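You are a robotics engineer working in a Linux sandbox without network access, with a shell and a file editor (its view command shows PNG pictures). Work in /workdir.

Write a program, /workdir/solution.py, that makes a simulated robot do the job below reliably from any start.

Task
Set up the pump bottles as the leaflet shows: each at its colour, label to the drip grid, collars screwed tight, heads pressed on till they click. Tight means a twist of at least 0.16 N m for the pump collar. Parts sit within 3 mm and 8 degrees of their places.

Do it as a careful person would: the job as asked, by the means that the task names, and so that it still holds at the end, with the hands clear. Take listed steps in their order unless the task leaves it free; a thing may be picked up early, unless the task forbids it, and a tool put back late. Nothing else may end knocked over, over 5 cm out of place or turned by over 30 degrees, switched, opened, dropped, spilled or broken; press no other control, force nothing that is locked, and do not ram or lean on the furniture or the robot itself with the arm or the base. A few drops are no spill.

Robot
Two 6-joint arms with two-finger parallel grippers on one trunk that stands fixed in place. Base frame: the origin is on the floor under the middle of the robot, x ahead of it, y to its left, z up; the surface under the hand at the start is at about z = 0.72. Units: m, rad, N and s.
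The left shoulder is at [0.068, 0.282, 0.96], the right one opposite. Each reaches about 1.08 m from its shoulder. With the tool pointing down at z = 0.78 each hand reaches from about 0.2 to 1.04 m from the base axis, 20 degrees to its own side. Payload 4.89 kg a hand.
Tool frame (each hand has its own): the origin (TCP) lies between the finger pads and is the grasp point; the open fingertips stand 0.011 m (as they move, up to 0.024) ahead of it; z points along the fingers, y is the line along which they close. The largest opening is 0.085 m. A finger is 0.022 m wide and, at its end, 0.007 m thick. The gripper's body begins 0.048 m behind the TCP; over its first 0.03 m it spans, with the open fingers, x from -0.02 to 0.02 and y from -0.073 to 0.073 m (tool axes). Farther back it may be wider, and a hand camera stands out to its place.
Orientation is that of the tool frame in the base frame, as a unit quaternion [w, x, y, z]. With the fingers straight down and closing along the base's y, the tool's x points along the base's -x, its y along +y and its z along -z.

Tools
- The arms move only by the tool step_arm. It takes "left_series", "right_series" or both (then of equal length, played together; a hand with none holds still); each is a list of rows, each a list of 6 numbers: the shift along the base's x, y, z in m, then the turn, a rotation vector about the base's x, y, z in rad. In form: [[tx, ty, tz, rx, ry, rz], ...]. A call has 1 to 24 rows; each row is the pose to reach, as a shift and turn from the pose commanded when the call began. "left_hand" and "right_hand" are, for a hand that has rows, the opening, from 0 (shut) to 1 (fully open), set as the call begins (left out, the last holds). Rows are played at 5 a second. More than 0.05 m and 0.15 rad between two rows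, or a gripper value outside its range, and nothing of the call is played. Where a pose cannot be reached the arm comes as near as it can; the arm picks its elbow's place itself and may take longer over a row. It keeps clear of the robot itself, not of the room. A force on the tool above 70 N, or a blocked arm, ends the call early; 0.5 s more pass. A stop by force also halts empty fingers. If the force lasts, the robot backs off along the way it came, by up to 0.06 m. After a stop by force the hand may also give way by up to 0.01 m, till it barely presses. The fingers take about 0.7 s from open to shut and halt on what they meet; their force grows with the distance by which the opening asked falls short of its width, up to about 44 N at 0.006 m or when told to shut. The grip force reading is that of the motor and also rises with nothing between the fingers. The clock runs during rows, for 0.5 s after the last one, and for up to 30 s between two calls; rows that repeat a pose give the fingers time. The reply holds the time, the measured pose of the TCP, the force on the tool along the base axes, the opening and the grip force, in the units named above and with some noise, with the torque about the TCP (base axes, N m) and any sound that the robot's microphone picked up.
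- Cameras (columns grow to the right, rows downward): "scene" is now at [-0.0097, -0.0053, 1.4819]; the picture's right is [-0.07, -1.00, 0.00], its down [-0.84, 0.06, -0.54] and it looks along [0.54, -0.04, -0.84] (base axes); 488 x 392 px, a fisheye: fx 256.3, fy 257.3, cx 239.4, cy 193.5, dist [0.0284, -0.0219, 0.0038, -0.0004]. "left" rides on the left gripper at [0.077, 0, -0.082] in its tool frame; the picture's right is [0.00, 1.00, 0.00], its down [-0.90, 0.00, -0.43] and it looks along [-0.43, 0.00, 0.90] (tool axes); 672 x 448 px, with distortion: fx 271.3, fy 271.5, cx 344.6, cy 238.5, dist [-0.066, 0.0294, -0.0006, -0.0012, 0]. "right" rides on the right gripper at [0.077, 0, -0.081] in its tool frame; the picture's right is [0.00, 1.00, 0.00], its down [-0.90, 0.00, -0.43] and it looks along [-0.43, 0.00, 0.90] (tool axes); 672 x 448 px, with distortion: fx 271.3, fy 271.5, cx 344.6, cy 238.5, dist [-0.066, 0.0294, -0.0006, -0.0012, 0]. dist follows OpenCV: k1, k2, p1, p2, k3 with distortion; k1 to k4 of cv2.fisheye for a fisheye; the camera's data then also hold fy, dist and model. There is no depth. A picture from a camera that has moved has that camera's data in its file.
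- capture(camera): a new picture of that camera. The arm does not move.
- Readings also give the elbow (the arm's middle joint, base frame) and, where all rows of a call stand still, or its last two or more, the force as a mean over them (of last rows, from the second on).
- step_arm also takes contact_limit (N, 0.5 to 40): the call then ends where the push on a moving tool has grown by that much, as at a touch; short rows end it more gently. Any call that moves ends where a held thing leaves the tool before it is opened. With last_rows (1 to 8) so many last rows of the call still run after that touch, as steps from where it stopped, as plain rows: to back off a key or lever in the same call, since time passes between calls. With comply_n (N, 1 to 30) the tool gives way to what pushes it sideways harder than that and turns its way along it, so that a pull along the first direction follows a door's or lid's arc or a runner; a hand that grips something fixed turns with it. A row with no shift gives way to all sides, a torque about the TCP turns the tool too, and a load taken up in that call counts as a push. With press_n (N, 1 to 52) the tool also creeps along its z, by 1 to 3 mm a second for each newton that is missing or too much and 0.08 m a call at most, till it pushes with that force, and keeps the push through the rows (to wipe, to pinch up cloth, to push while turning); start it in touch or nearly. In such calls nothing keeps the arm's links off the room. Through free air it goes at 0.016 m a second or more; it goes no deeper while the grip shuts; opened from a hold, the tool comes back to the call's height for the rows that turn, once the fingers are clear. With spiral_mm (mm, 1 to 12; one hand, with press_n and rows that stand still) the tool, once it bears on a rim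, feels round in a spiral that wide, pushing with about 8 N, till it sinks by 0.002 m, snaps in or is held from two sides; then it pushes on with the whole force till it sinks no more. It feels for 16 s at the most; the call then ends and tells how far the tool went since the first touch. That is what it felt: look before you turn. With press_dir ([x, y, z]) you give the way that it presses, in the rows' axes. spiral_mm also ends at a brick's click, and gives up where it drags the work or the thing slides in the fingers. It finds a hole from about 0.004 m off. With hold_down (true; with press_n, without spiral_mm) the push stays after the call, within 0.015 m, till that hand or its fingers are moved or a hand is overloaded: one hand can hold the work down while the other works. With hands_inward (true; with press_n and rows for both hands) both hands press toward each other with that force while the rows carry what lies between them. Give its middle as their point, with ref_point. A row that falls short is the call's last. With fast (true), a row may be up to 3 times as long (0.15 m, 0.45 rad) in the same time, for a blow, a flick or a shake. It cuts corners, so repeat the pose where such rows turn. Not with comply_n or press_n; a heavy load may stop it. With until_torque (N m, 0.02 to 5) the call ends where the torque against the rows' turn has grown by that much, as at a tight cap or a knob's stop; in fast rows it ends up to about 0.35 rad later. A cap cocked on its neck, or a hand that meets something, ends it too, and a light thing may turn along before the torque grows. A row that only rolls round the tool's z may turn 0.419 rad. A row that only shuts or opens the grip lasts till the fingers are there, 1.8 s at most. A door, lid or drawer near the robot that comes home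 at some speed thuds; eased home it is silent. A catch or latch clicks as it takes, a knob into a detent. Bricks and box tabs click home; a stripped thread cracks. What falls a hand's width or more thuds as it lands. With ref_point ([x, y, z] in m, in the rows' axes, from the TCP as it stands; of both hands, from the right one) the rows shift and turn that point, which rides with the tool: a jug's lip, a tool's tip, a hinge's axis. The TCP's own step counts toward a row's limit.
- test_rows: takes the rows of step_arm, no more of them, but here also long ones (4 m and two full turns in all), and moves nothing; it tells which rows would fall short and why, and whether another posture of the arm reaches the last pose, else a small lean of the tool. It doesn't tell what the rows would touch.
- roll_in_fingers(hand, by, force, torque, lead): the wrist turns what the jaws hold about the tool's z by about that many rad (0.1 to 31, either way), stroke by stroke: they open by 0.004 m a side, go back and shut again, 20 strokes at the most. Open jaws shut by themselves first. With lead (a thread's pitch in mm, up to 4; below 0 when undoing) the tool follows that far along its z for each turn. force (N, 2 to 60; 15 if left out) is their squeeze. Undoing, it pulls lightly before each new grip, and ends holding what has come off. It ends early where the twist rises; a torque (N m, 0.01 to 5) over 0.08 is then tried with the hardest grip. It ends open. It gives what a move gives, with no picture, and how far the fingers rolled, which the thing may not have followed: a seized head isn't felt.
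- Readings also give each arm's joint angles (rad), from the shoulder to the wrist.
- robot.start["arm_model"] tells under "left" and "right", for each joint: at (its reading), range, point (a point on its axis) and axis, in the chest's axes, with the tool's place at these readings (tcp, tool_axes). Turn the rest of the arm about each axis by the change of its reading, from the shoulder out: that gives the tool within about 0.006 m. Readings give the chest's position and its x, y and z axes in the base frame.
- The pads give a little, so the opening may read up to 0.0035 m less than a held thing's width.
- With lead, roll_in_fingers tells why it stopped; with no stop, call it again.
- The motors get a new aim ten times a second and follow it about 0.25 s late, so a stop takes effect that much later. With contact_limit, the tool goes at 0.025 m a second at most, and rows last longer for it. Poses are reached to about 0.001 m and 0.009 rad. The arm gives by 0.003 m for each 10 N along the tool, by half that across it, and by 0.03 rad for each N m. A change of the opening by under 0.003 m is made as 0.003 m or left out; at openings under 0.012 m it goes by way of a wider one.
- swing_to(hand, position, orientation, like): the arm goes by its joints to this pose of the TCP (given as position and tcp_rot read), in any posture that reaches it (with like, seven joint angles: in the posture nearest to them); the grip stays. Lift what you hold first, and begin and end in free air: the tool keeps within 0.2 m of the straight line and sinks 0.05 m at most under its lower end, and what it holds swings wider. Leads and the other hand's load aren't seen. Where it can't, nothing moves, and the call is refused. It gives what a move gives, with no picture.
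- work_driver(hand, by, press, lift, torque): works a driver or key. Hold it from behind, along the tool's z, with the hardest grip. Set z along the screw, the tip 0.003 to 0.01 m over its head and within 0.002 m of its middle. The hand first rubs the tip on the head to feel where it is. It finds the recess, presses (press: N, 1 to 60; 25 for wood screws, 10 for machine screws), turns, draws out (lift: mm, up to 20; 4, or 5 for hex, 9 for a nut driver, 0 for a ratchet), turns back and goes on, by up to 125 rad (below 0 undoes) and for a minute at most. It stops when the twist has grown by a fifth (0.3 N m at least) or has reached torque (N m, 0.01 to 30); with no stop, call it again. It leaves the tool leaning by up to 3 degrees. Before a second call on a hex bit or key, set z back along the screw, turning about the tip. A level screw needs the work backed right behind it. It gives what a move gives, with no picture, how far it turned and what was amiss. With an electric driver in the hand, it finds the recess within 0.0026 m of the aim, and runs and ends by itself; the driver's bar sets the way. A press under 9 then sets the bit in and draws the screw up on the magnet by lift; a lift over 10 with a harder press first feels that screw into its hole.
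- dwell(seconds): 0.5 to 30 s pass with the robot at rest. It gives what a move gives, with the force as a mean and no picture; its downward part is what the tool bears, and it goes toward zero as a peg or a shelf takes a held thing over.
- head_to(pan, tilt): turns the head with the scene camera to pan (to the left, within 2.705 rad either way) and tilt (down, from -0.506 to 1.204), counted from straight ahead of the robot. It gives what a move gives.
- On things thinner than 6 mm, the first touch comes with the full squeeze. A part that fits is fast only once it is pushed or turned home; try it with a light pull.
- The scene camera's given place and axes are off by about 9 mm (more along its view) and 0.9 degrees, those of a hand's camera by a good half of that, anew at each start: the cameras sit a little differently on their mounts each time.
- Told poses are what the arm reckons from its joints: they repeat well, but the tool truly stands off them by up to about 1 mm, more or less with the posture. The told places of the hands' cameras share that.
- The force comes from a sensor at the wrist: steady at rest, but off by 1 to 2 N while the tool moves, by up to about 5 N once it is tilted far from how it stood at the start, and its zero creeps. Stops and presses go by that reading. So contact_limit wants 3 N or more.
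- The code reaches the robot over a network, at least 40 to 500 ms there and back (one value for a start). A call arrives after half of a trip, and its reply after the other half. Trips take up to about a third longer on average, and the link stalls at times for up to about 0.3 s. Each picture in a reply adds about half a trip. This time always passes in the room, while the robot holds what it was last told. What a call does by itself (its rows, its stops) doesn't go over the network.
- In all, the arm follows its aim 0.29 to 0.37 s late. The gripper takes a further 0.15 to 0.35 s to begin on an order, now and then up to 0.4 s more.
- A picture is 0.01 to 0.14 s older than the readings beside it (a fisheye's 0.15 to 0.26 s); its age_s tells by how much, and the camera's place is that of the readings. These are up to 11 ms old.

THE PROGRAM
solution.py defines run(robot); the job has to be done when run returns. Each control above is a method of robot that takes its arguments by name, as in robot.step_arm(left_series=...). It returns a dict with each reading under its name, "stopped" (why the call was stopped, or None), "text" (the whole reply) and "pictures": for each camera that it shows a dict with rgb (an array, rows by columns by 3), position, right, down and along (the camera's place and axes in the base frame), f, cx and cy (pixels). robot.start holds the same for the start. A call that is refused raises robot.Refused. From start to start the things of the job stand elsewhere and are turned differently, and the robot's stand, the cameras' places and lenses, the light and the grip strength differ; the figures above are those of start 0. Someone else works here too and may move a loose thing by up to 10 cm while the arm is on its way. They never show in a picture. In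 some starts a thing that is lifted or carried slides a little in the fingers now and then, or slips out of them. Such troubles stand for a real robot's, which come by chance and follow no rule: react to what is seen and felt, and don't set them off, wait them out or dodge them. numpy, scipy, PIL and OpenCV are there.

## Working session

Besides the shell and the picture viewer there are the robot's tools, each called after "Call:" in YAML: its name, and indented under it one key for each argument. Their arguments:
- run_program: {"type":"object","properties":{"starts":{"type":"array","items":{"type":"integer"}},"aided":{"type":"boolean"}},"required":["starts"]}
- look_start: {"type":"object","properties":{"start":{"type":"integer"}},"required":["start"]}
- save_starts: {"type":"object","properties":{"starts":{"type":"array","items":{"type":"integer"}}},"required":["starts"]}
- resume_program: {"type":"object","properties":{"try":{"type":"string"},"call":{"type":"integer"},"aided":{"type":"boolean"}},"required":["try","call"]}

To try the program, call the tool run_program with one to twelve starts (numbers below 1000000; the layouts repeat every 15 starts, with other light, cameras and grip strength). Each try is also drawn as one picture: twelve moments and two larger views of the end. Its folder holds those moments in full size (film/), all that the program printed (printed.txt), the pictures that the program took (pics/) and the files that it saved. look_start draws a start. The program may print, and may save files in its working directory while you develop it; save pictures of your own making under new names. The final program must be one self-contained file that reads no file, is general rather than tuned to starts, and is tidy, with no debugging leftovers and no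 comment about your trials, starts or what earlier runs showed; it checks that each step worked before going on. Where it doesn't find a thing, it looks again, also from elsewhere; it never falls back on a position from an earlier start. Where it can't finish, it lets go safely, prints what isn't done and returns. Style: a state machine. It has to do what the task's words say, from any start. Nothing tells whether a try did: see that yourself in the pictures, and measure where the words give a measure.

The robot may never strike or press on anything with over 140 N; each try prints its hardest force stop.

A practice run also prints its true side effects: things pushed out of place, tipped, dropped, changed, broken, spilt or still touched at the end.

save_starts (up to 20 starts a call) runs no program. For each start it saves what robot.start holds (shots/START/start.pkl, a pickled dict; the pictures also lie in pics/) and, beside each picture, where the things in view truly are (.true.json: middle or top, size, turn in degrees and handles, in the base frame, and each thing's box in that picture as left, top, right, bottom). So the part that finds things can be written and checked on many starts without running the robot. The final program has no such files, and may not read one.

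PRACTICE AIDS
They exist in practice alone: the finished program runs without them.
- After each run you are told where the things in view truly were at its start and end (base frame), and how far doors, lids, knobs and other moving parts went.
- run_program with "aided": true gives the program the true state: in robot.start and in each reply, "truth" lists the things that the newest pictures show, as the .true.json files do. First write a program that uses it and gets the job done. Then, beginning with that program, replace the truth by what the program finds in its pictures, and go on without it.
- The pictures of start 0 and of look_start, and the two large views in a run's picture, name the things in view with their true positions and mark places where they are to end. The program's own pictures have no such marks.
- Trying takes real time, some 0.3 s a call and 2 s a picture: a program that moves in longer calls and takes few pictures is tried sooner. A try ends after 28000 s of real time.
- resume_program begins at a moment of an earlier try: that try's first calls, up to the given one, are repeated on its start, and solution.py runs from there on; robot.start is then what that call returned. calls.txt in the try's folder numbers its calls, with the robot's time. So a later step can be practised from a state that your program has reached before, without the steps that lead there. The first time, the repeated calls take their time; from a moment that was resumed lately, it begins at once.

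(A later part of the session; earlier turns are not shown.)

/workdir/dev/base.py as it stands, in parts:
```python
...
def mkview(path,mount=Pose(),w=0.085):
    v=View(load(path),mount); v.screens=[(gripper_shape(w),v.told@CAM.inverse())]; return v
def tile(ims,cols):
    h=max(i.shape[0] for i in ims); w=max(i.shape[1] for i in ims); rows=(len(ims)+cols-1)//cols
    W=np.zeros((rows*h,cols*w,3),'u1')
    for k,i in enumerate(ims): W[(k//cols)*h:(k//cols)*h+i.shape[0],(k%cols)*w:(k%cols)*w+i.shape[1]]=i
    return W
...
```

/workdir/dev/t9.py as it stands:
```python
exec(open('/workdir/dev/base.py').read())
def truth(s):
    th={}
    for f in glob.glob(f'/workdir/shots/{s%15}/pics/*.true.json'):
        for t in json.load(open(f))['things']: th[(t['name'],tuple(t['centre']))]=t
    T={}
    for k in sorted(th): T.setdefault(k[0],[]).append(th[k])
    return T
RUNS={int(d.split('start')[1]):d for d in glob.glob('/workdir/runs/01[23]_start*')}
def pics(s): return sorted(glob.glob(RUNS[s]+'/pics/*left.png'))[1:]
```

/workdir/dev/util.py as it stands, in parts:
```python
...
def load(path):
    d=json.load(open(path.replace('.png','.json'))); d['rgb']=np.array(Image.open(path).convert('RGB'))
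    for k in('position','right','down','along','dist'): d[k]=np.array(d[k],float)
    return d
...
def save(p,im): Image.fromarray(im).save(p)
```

```bash
cd /workdir && cat dev/exp1.py; cat dev/exp2.py | head -60; cat dev/mont.py; ls runs; ls runs/012_start0 runs/012_start0/pics
```

```text
def truth(robot):
    T={}
    for t in robot.start['truth']: T.setdefault(t['name'],[]).append(t)
    return T
def tp(t,z): return Pose.upright(*t['centre'][:2],z,t['yaw']*DEG)
def planar(pose,yaw=True): return [slide(EX,5*MM),slide(EY,5*MM),slide(EZ,0.3*MM)]+([swing(EZ,pose.p,3*DEG)] if yaw else [])
def fmt(p): return '%s yaw %.2f lean %.2f'%((p.p*1e3).round(2),p.yaw/DEG,p.lean/DEG)
def rep(n,f): print('  fit',n,fmt(f.pose),'n',f.count,'sup %.2f sc %.2f'%(f.support,f.scatter))
def stretch(T):
    z=T.R[:,2]; w=T.p-z*0.242-np.array([0.06,0.42,0.96])
    r=np.hypot(w[0],w[1]); az=np.arctan2(w[1],w[0])+np.arcsin(0.134/r)
    a=np.array([-np.sin(az),np.cos(az),0]); e=unit(np.cross(z,a)); v=w-e*0.1
    return np.linalg.norm(v-a*(v@a))
class X:
    def __init__(s,robot):
        s.r=robot; s.a=Arm(robot,'left')
    def say(s,n):
        r=s.a.reply; extra=[l for l in r['text'].split('\n') if not l.startswith(('left_','right_','chest','head pan','clock','left joints','right joints'))]
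        print(n,'t',r['clock'],'p',(s.a.reading('position')*1e3).round(1),'F',r['left_ft_force'],'T',r['left_ft_torque'],'o',r['left_opening'],'g',r['left_gripper_force'],r['stopped'] or '',extra or '')
    def vp(s,t,az,tilt,d,up=8):
        R=tool_axes(az,tilt); c=Pose((0,0,0),R)@s.a.told_mount; ax=c.R@np.array([0,-np.sin(up*DEG),np.cos(up*DEG)])
        return Pose(np.array(t)-ax*d-c.p,R)
    def travel(s,T,z=0.93,**k):
        a=s.a; up=lambda P:Pose([*P.p[:2],max(P.p[2],z)],P.R)
        a.move(up(a.pose),up(T),T,**k)
    def calib(s,S):
        V=[]
        for az,tilt in((-90,0),(-25,25),(45,0),(-25,-10)):
            s.a.move(s.vp(S.at((0,0,0.025)),az*DEG,tilt*DEG,0.22),rest=2); V.append(s.a.look())
        f=fit_shape(STAND,S,V,planar(S),(10,8,6,4,3,2,1.5,1.5),mount_spread=np.r_[[5*MM]*3,[1*DEG]*3]); rep('stand',f)
        s.a.mount=f.mount; print('mount',(f.mount.p*1e3).round(2),(turn_of(f.mount.R)/DEG).round(2)); return f.pose
    def held(s,shape,inhand,v,name,grip):
        P=s.a.pose@inhand; T=s.a.pose
        fr=[slide(T.R[:,0],2*MM),slide(T.R[:,1],1*MM),slide(T.R[:,2],2*MM),swing(T.R[:,1],P.at(grip),3*DEG),swing(P.R[:,2],P.p,1*DEG),swing(T.R[:,0],P.at(grip),0.5*DEG)]
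        f=fit_shape(shape,P,[v],fr,(8,5,3,2,1.5)); d=inhand.inverse()@s.a.pose.inverse()@f.pose
        print('  held',name,'d',(d.p*1e3).round(2),(turn_of(d.R)/DEG).round(2),'n',f.count,'sup %.2f'%f.support)
        return s.a.pose.inverse()@f.pose
def run(robot):
    x=X(robot); a=x.a; T=truth(robot)
    r=Arm(robot,'right'); r.move(Pose([0.35,-0.55,1.1],r.pose.R))
    S=x.calib(tp(T['bamboo bottle stand'][0],TABLE_Z))
    placed=[]
    # grid
    G=tp(T['drip grid'][0],TRAY_Z); G=Pose.upright(*G.p,wrap(G.yaw+135*DEG,np.pi)-135*DEG)
    for tilt in np.arange(0,30,2)*DEG:
        R=tool_axes(G.yaw+np.pi,tilt); g=Pose(G.at((0,0,0.007))+EZ*0.008*np.sin(tilt)-R[:,2]*fingertip(0.036),R)
        if stretch(g.raised(0.08))<0.803: break
    x.travel(g.raised(0.07)); v=a.look(); f=fit_shape(GRID,G,[v],planar(G),(3,2,1.5)); rep('grid',f); G=f.pose
    R=tool_axes(G.yaw+np.pi,tilt); g=Pose(G.at((0,0,0.007))+EZ*0.008*np.sin(tilt)-R[:,2]*fingertip(0.036),R)
    a.move(g,opening=0.052,stride=0.02); x.say('at grid'); v=a.look(); f=fit_shape(GRID,G,[v],planar(G),(3,2,1.5)); rep('grid',f)
    inh=a.pose.inverse()@f.pose; a.set_fingers(0); x.say('shut'); inh=x.held(GRID,inh,a.look(),'grid',(0,0,.01))
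    a.move(a.pose.raised(0.05),stride=0.02); x.say('lift'); inh=x.held(GRID,inh,a.look(),'grid',(0,0,.01))
    seat=lambda S:S@Pose(np.array([0,GRID_Y,STAND_FLOOR])*MM)
    x.travel((seat(S)@inh.inverse()).raised(0.025),z=0.85); x.say('over'); v=a.look(); inh=x.held(GRID,inh,v,'grid',(0,0,.01))
    f=fit_shape(STAND,S,[v],planar(S),screens=[(GRID,a.pose@inh)]); rep('stand',f); S=f.pose
    g=seat(S)@inh.inverse(); a.move(g.raised(0.009)); a.move(g.raised(-0.004),stride=0.002,contact_limit=4); x.say('down'); print('   rel',(a.pose.p-g.p)*1e3)
    a.set_fingers(0.046); a.move(a.pose.raised(0.07)); v=a.look(); f=fit_shape(GRID,seat(S),[v],planar(seat(S))+[slide(EZ,3*MM)],(3,2,1.5)); rep('grid',f); print('   in stand',fmt(S.inverse()@f.pose))
    placed.append((GRID,f.pose))
    B={c:tp(T[c+' bottle'][0],TRAY_Z) for c in('orange','teal','purple')}; slot=dict(teal=0,orange=1,purple=2); PB={}
    for c in list(B):
        P=B.pop(c); az=P.yaw+130*DEG; scr=[(BOTTLE,q) for q in B.values()]
        def grasp(P,tilt):
            R=tool_axes(az,tilt); fw=np.array([np.cos(az),np.sin(az),0])
            tip=P.at((0,0,0.0998))+EZ*(0.0075*np.sin(tilt)+0.004*(1-np.cos(tilt)))+fw*0.009*np.sin(tilt)
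            return Pose(tip-R[:,2]*fingertip(0.024),R)
        for tilt in np.arange(20,61,5)*DEG:
            if stretch(grasp(P,tilt).raised(0.04))<0.803: break
        g=grasp(P,tilt); print(c,'tilt',tilt/DEG,stretch(g))
        x.travel(g.shifted(EZ*0.03-g.R[:,2]*0.04),opening=0.05); v=a.look(); f=fit_shape(BOTTLE,P,[v],planar(P),screens=scr); rep(c,f); P=f.pose
        g=grasp(P,tilt); a.move(g,stride=0.02); x.say('at'); v=a.look(); f=fit_shape(BOTTLE,P,[v],planar(P),(3,2,1.5),screens=scr); rep(c,f)
        inh=a.pose.inverse()@f.pose; a.set_fingers(0); x.say('shut'); inh=x.held(BOTTLE,inh,a.look(),c,(0,0,.107))
        a.move(a.pose.shifted(EZ*0.04),stride=0.02); x.say('lift'); inh=x.held(BOTTLE,inh,a.look(),c,(0,0,.107))
        seat=lambda S:S@Pose(np.array([POCKET_X[slot[c]],POCKET_Y,STAND_FLOOR])*MM)
        g=seat(S)@inh.inverse(); a.move(a.pose.shifted([-0.06,0,0.09]),g.raised(0.13),g.raised(0.04),rest=2); x.say('over'); v=a.look(); inh=x.held(BOTTLE,inh,v,c,(0,0,.107))
        f=fit_shape(STAND,S,[v],planar(S),screens=placed+[(BOTTLE,a.pose@inh)]); rep('stand',f); S=f.pose
        g=seat(S)@inh.inverse(); a.move(g.raised(0.033)); a.move(g.raised(-0.004),stride=0.003,contact_limit=4); x.say('down'); print('   rel',(a.pose.p-g.p)*1e3)
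        a.set_fingers(0.04); a.move(a.pose.shifted(EZ*0.04-g.R[:,2]*0.03)); v=a.look(); f=fit_shape(BOTTLE,seat(S),[v],planar(seat(S))+[slide(EZ,3*MM)],screens=placed+[(STAND,S)]); print('   in stand',fmt(S.inverse()@f.pose),f.support)
        placed.append((BOTTLE,f.pose)); PB[slot[c]]=f.pose
    def top_grasp(P,az,tipz,w): return Pose(P.at((0,0,tipz))+EZ*fingertip(w),tool_axes(az))
    def pick(shape,P,az,tipz,w,name,yaw=False,scr=()):
        g=top_grasp(P,az,tipz,w); x.travel(g.raised(0.045),opening=w+0.02); v=a.look(); f=fit_shape(shape,P,[v],planar(P,yaw),screens=scr); rep(name,f); P=f.pose
        g=top_grasp(P,az,tipz,w); a.move(g,stride=0.02); x.say('at'); v=a.look(); f=fit_shape(shape,P,[v],planar(P,yaw),(3,2,1.5),screens=scr); rep(name,f)
        inh=a.pose.inverse()@f.pose; a.set_fingers(0); x.say('shut'); x.held(shape,inh,a.look(),name,(0,0,.01)); inh.p[1]=0
        return inh
    az=S.yaw+90*DEG; rack=Shape(); rack.block((-40,-20,-12),(40,20,-0.1))
    for k in range(3):
        P=tp(T['pump insert'][k],RACK_Z); scr=[(rack,P.raised(-0.0015))]; P=Pose.upright(*P.p,S.yaw)
        inh=pick(INSERT,P,az,0.0045,0.014,'insert',scr=scr)
        a.move(a.pose.raised(0.105),stride=0.02); x.say('lift'); x.held(INSERT,inh,a.look(),'insert',(0,0,.01))
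        g=Pose.upright(*PB[k].at((0,0,0.114)),S.yaw)@inh.inverse(); a.move(a.pose.raised(0.03),g.raised(0.1),rest=2); x.say('over'); v=a.look(); x.held(INSERT,inh,v,'insert',(0,0,.01))
        f=fit_shape(BOTTLE,PB[k],[v],planar(PB[k]),screens=[(STAND,S),(INSERT,a.pose@inh)]); rep('bottle',f); rep('was',Fit(PB[k],0,0,0,0))
        a.move(g.raised(0.04),stride=0.01); a.look(); a.move(g.raised(-0.004),stride=0.004,contact_limit=4); x.say('down'); print('   rel',(a.pose.p-g.p)*1e3)
        a.set_fingers(0.03); a.move(a.pose.raised(0.05)); v=a.look(); P=g@inh; f=fit_shape(INSERT,P,[v],planar(P,False)+[slide(EZ,2*MM)],screens=[(BOTTLE,PB[k].raised(-.0015))]); print('   on bottle',fmt(PB[k].inverse()@f.pose),f.support)
    for k in range(3):
        P=Pose.upright(*tp(T['pump collar'][k],TRAY_Z).p,S.yaw); inh=pick(COLLAR,P,az,0.002,0.032,'collar')
        a.move(a.pose.raised(0.03),stride=0.02); x.say('lift'); x.held(COLLAR,inh,a.look(),'collar',(0,0,.01))
        g=Pose.upright(*PB[k].at((0,0,0.114)),S.yaw)@inh.inverse(); x.travel(g.raised(0.036),z=0.92,rest=2); x.say('over'); v=a.look(); x.held(COLLAR,inh,v,'collar',(0,0,.01))
        a.move(g.raised(-0.014),stride=0.003,contact_limit=4); x.say('down'); print('   rel',(a.pose.p-g.p)*1e3); a.look()
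        for i in range(3):
            a.call('roll_in_fingers',hand='left',by=25,force=20,torque=0.2,lead=2.0+0.5*k); x.say('roll'); print('   rel',(a.pose.p-g.p)*1e3)
            v=a.look(); f=fit_shape(STAND,S,[v],planar(S),screens=placed); rep('stand',f)
            if 'twist' in a.reply['text'] or 'tight' in a.reply['text']: break
        a.move(a.pose.raised(0.05),opening=0.05); v=a.look(); P=(g@inh).raised(-0.011); f=fit_shape(COLLAR,P,[v],planar(P,False)+[slide(EZ,3*MM)]); print('   on bottle',fmt(PB[k].inverse()@f.pose),f.support)
    for k in range(3):
        P=tp(T['pump head'][k],TRAY_Z); P=Pose(P.at((0,0.0095,0)),P.R); inh=pick(HEAD,P,P.yaw+90*DEG,0.002,0.021,'head',True)
        a.move(a.pose.raised(0.03),stride=0.02); x.say('lift'); x.held(HEAD,inh,a.look(),'head',(0,0,.01))
        g=Pose.upright(*PB[k].at((0,0,0.1443)),S.yaw)@inh.inverse(); x.travel(g.raised(0.008),z=0.93,rest=2); x.say('over'); v=a.look(); x.held(HEAD,inh,v,'head',(0,0,.01))
        a.move(g.raised(-0.014),stride=0.002,contact_limit=4); x.say('down'); print('   rel',(a.pose.p-g.p)*1e3); a.look()
        for n in(10,20,30,40,50):
            a.play([a.pose]*6,press_n=n); x.say('press %d'%n); print('   rel',(a.pose.p-g.p)*1e3)
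            if 'click' in a.reply['text']: break
        a.look(); a.set_fingers(0.04); a.move(a.pose.raised(0.05)); v=a.look(); P=(g@inh).raised(-0.011); f=fit_shape(HEAD,P,[v],planar(P)+[slide(EZ,3*MM)]); print('   on bottle',fmt(PB[k].inverse()@f.pose),f.support)
    a.move(x.vp(S.at((0,0.032,0.13)),az,45*DEG,0.17)); a.look(); a.move(a.pose.raised(0.1))
def say(a,n):
    r=a.reply; extra=[l for l in r['text'].split('\n') if not l.startswith(('left_','right_','chest','head pan','clock','left joints','right joints'))]
    print(n,'t',r['clock'],'p',(a.reading('position')*1e3).round(1),'yaw %.3f'%Pose((0,0,0),a.measured().R@np.diag([-1,1,-1])).yaw,'j6',r['left_joint angles'][-1],'F',r['left_ft_force'],'T',r['left_ft_torque'],'o',r['left_opening'],'g',r['left_gripper_force'],extra or '')
class A2(Arm):
    def __init__(s,robot,side,reply):
        s.robot,s.side=robot,side; s.reply=reply; s.pose=s.measured(); s.mount=Pose(); s.told_mounts=[]
def roll(a,by,dz=0,step=0.4,**k):
    n=int(np.ceil(abs(by)/step)); rows=[[0,0,dz*(i+1)/n,0,0,-by*(i+1)/n] for i in range(n)]
    a.call('step_arm',left_series=rows+[rows[-1]]*2,**k)
def hand(a,w): a.call('step_arm',left_series=[[0]*6],left_hand=w/0.085)
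def run(robot):
    a=A2(robot,'left',robot.dwell(seconds=0.5)); say(a,'start')
    total=0; L=0.003/2/np.pi
    def yaw(): return a.reply['left_joint angles'][-1]
    for stroke in range(8):
        j=yaw(); by=j+2.6; roll(a,by,-by*L-0.0005,until_torque=0.08); total+=abs(yaw()-j); say(a,'roll %.2f'%total); a.look()
        if a.reply['stopped']: break
        z=a.reading('position')[2]+(0.002 if stroke==0 else 0)
        hand(a,0.042); roll(a,yaw()-2.6,z-a.reading('position')[2]); hand(a,0); say(a,'regrip')
    z=a.reading('position')[2]
    hand(a,0.042); say(a,'open'); roll(a,yaw()-1.5,z-a.reading('position')[2]); hand(a,0); say(a,'regrip'); a.look()
    a.call('step_arm',left_series=[[0,0,-0.004,0,0,0]]*3); say(a,'press')
    for i in range(30):
        roll(a,0.03); say(a,'fine %d'%i)
        if i%5==4: a.look()
        if 'heard' in a.reply['text']: break
    roll(a,0,0.004); say(a,'eased')
    hand(a,0.05); a.look()
import sys,glob
from PIL import Image, ImageDraw
def mont(files,out,cols=2,scale=1.0,crop=None):
    ims=[]
    for f in files:
        im=Image.open(f).convert('RGB')
        if crop: im=im.crop(crop)
        im=im.resize((int(im.width*scale),int(im.height*scale)),Image.LANCZOS)
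        ImageDraw.Draw(im).text((3,3),'/'.join(f.split('/')[-3:]).replace('pics/',''),fill=(255,0,255)); ims.append(im)
    w=max(i.width for i in ims); h=max(i.height for i in ims)
    W=Image.new('RGB',(w*cols,h*((len(ims)+cols-1)//cols)))
    for k,i in enumerate(ims): W.paste(i,((k%cols)*w,(k//cols)*h))
    W.save(out)
if __name__=='__main__':
    out,cols,scale=sys.argv[1],int(sys.argv[2]),float(sys.argv[3]); fs=sys.argv[4:]
    crop=None
    if fs[0].startswith('crop='): crop=tuple(map(int,fs[0][5:].split(','))); fs=fs[1:]
    mont(fs,out,cols,scale,crop)
002_start1
003_start0
004_start13
005_start13
006_start13
007_start13
008_start13
009_start13
010_start13
011_start13
012_start0
012_start1
012_start2
012_start3
012_start4
012_start5
012_start6
012_start7
013_start10
013_start11
013_start12
013_start14
013_start8
013_start9
runs/012_start0:
calls.txt
film
film.png
pics
printed.txt
solution.py

runs/012_start0/pics:
000_left.json
000_left.png
000_right.json
000_right.png
000_scene.json
000_scene.png
005_left.json
005_left.png
008_left.json
008_left.png
010_left.json
010_left.png
013_left.json
013_left.png
015_left.json
015_left.png
018_left.json
018_left.png
020_left.json
020_left.png
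023_left.json
023_left.png
025_left.json
025_left.png
028_left.json
028_left.png
032_left.json
032_left.png
034_left.json
034_left.png
```

```bash
cd /workdir && python3 dev/mont.py /tmp/m.png 3 0.85 $(ls runs/012_start0/pics/*left.png | tail -12); cat runs/012_start0/pics/$(ls runs/012_start0/pics | grep true | head -1) 2>/dev/null | head -c 1500; python3 - <<'E'
import json,glob
f=glob.glob('/workdir/shots/0/pics/*scene.true.json')[0]
print(json.dumps(json.load(open(f)))[:3000])
E
```

```text
{"time_s": 0.0, "things": [{"name": "bamboo bottle stand", "centre": [0.717, 0.12, 0.74], "size": [0.234, 0.138, 0.04], "yaw": -105.0, "tilt": 0, "foot_top_z": [0.72, 0.76], "box": [161, 125, 226, 165]}, {"name": "teal bottle", "centre": [1.03, 0.301, 0.781], "size": [0.045, 0.045, 0.114], "yaw": -129.0, "tilt": 0, "foot_top_z": [0.724, 0.838], "box": [150, 84, 165, 109]}, {"name": "pump insert", "centre": [0.604, -0.129, 0.786], "size": [0.024, 0.024, 0.115], "yaw": -134.0, "tilt": 0, "foot_top_z": [0.729, 0.844], "box": [256, 143, 262, 164]}, {"name": "orange bottle", "centre": [0.984, 0.244, 0.781], "size": [0.045, 0.045, 0.114], "yaw": -129.0, "tilt": 0, "foot_top_z": [0.724, 0.838], "box": [161, 87, 179, 112]}, {"name": "pump insert", "centre": [0.559, -0.176, 0.786], "size": [0.024, 0.024, 0.115], "yaw": -134.0, "tilt": 0, "foot_top_z": [0.729, 0.844], "box": [271, 152, 278, 173]}, {"name": "purple bottle", "centre": [1.075, 0.357, 0.781], "size": [0.045, 0.045, 0.114], "yaw": -129.0, "tilt": 0, "foot_top_z": [0.724, 0.838], "box": [141, 80, 157, 104]}, {"name": "pump insert", "centre": [0.513, -0.222, 0.786], "size": [0.024, 0.024, 0.115], "yaw": -134.0, "tilt": 0, "foot_top_z": [0.729, 0.844], "box": [285, 162, 293, 182]}, {"name": "drip grid", "centre": [0.936, 0.376, 0.731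], "size": [0.19, 0.036, 0.014], "yaw": -129.0, "tilt": 0, "foot_top_z": [0.724, 0.738], "box": [137, 110, 160, 128]}, {"name": "pump collar", "centre": [0.542, -0.064, 0.732], "size": [0.032, 0.032, 0.017], "yaw": -134.0, "tilt": 0, "foot_top_z": [0.724, 0.741], "box": [238, 173, 247, 182]}, {"name": "pump head", "centre": [0.485, -0.009, 0.733], "size": [0.021, 0.04, 0.018], "yaw": -134.0, "tilt": 0, "foot_top_z": [0.724, 0.741]}, {"name": "pump collar", "centre": [0.509, -0.116, 0.732], "size": [0.032, 0.032, 0.017], "yaw": 106.0, "tilt": 0, "foot_top_z": [0.724, 0.741], "box": [252, 179, 262, 188]}, {"name": "pump head", "centre": [0.437, -0.057, 0.733], "size": [0.021, 0.04, 0.018], "yaw": -134.0, "tilt": 0, "foot_top_z": [0.724, 0.741]}, {"name": "pump collar", "centre": [0.447, -0.162, 0.732], "size": [0.032, 0.032, 0.017], "yaw": -134.0, "tilt": 0, "foot_top_z": [0.724, 0.741], "box": [268, 194, 276, 204]}, {"name": "pump head", "centre": [0.39, -0.106, 0.733], "size": [0.021, 0.04, 0.018], "yaw": -134.0, "tilt": 0, "foot_top_z": [0.724, 0.741]}, {"name": "pump parts tray", "centre": [0.498, -0.116, 0.766], "size": [0.24, 0.28, 0.093], "yaw": -134.0, "tilt": 0, "foot_top_z": [0.72, 0.813], "box": [208, 143, 304, 233]}]}
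```

View /tmp/m.png

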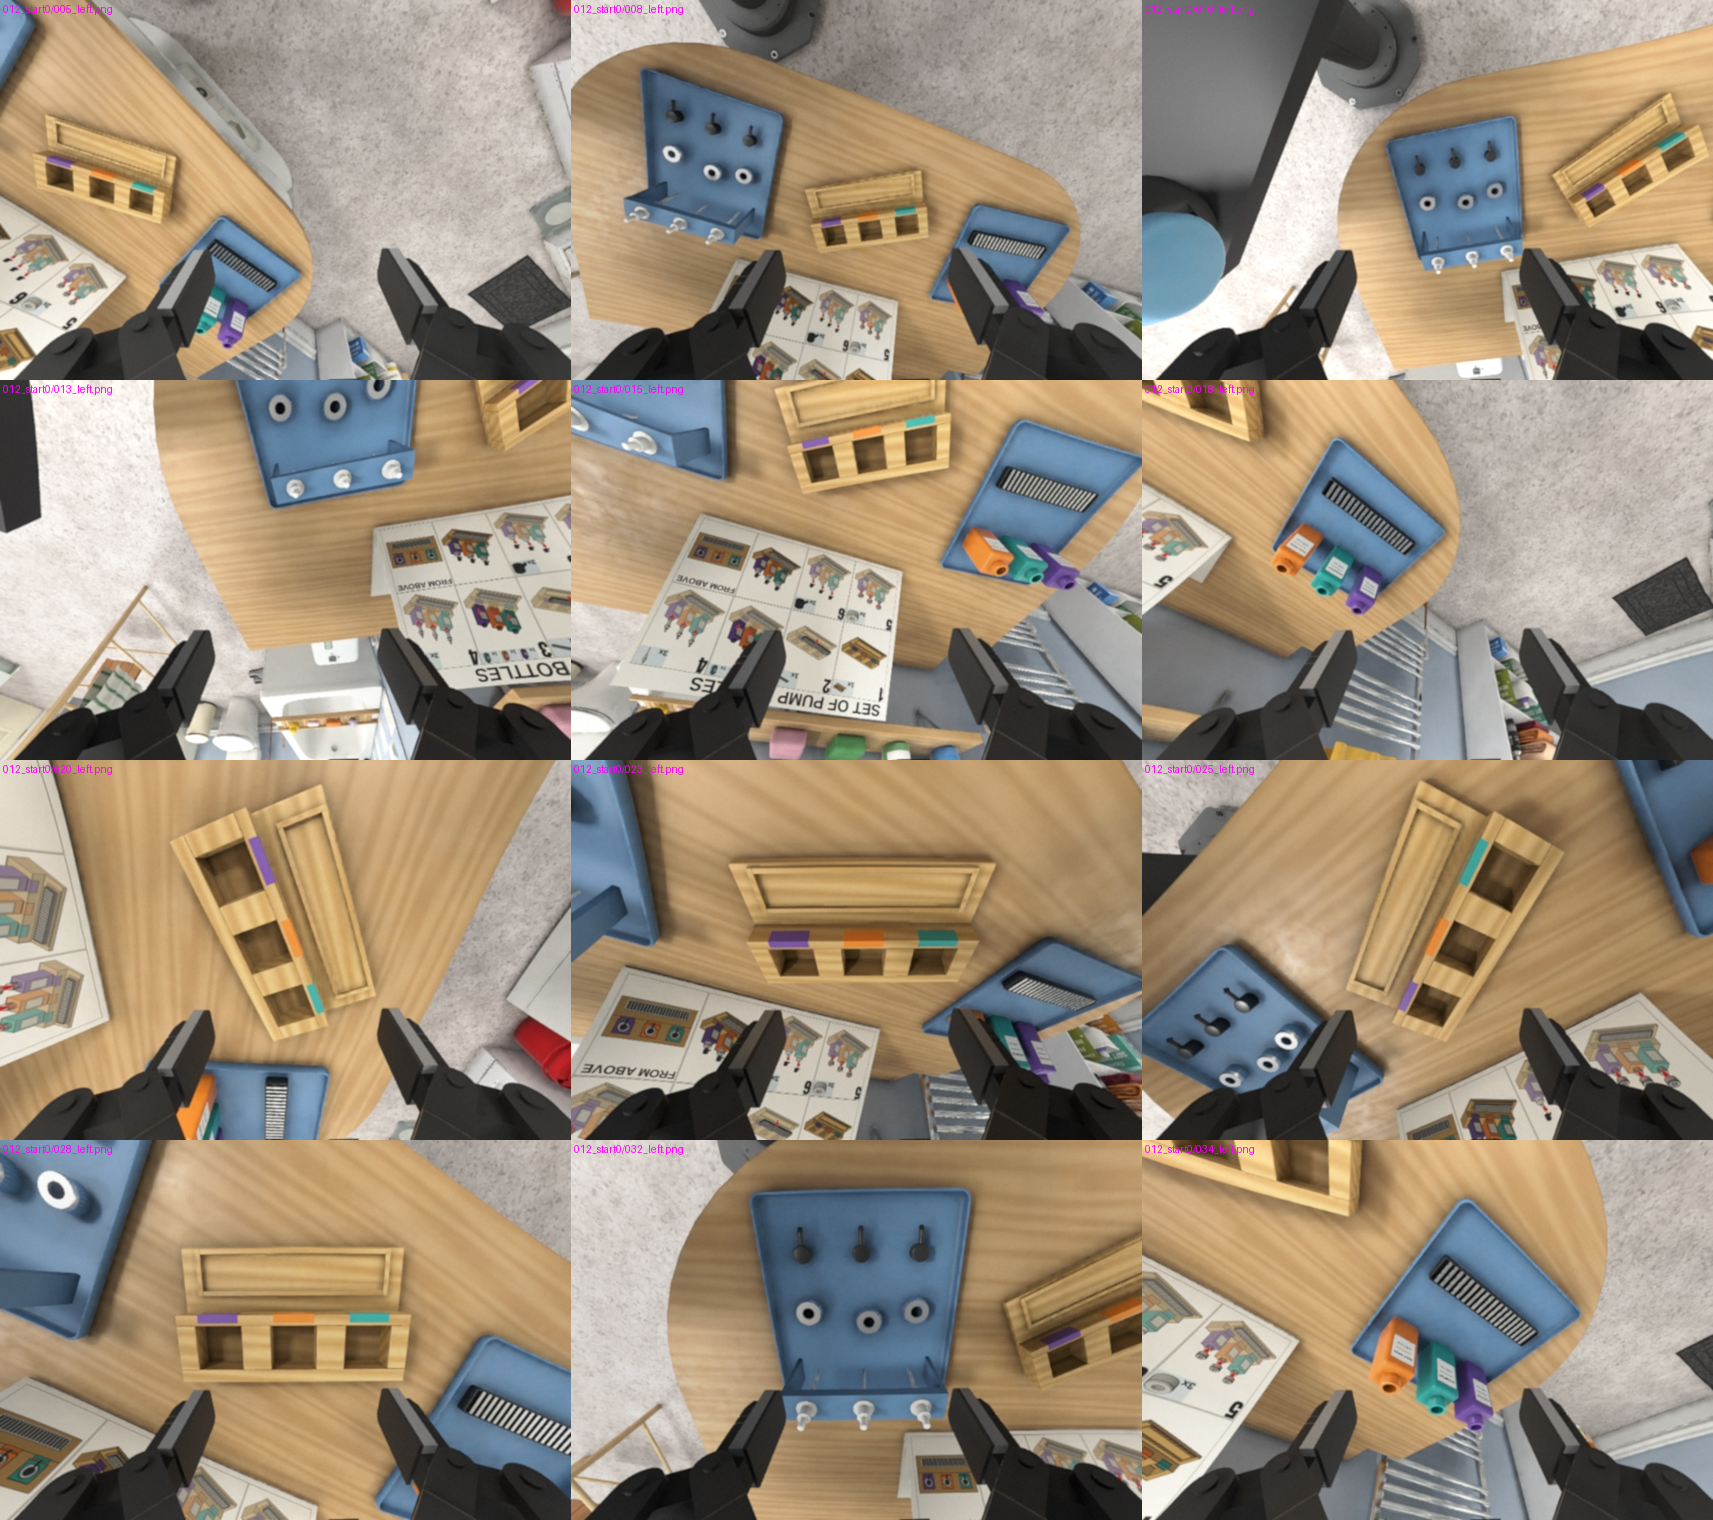

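```bash
cd /workdir && python3 - <<'E'
exec(open('dev/t9.py').read())
for s in sorted(RUNS):
    out=[]
    for p in pics(s):
        im=load(p)['rgb'].astype(float).mean(-1)
        out.append('%3d/%3d'%(np.percentile(im,50),np.percentile(im,90)))
    print(s,' '.join(out))
ims=[]
for s in (0,11,3,9):
    v=mkview(pics(s)[11]); ims.append(cv2.resize(v.rgb.astype('u1')[60:420,180:560],None,fx=1.3,fy=1.3,interpolation=cv2.INTER_CUBIC))
save(tile(ims,2),'/tmp/m.png') if False else cv2.imwrite('/tmp/m.png',tile(ims,2)[...,::-1])
E
```

```text
0 166/196 140/180 143/232 163/236 151/202 162/194 155/187 132/167 130/172 145/169 123/205 155/195
1 165/208 141/191 129/211 153/220 144/194 158/208 143/187 141/186 141/180 142/178 129/210 161/219
2 152/182 165/211 144/234 167/246 159/209 172/206 152/195 145/185 151/184 156/188 147/243 167/208
3 157/203 157/207 137/206 143/202 136/186 144/182 142/182 133/172 146/171 124/148 123/178 126/172
4 160/210 162/217 154/245 170/240 158/217 174/224 147/199 148/195 158/205 168/205 148/244 162/233
5 190/232 157/208 140/228 162/240 164/226 191/236 147/194 131/186 170/208 138/177 144/237 183/242
6 165/211 146/197 122/194 146/210 129/177 155/200 133/175 128/164 162/198 131/157 143/225 151/211
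7 172/205 173/218 139/216 169/239 164/214 180/220 149/188 152/205 163/200 141/175 157/239 173/217
8 146/191 148/203 119/194 146/200 144/197 160/211 136/178 124/169 106/140 127/164 115/181 143/198
9 171/213 170/219 143/219 165/243 153/204 160/204 156/200 149/195 144/177 129/156 137/218 172/227
10 146/187 128/169 125/199 145/206 128/170 138/183 135/178 132/168 130/163 121/152 116/187 128/184
11 100/127  97/126  82/128  87/126  78/108 105/130  97/126  84/109  86/102  83/100  84/132  98/127
12 166/203 150/193 130/200 133/191 153/202 164/201 123/156 135/181 142/172 138/170 125/199 146/189
14 157/197 136/180 128/212 151/219 144/194 160/201 141/181 134/168 121/159 134/161 131/214 163/219
```

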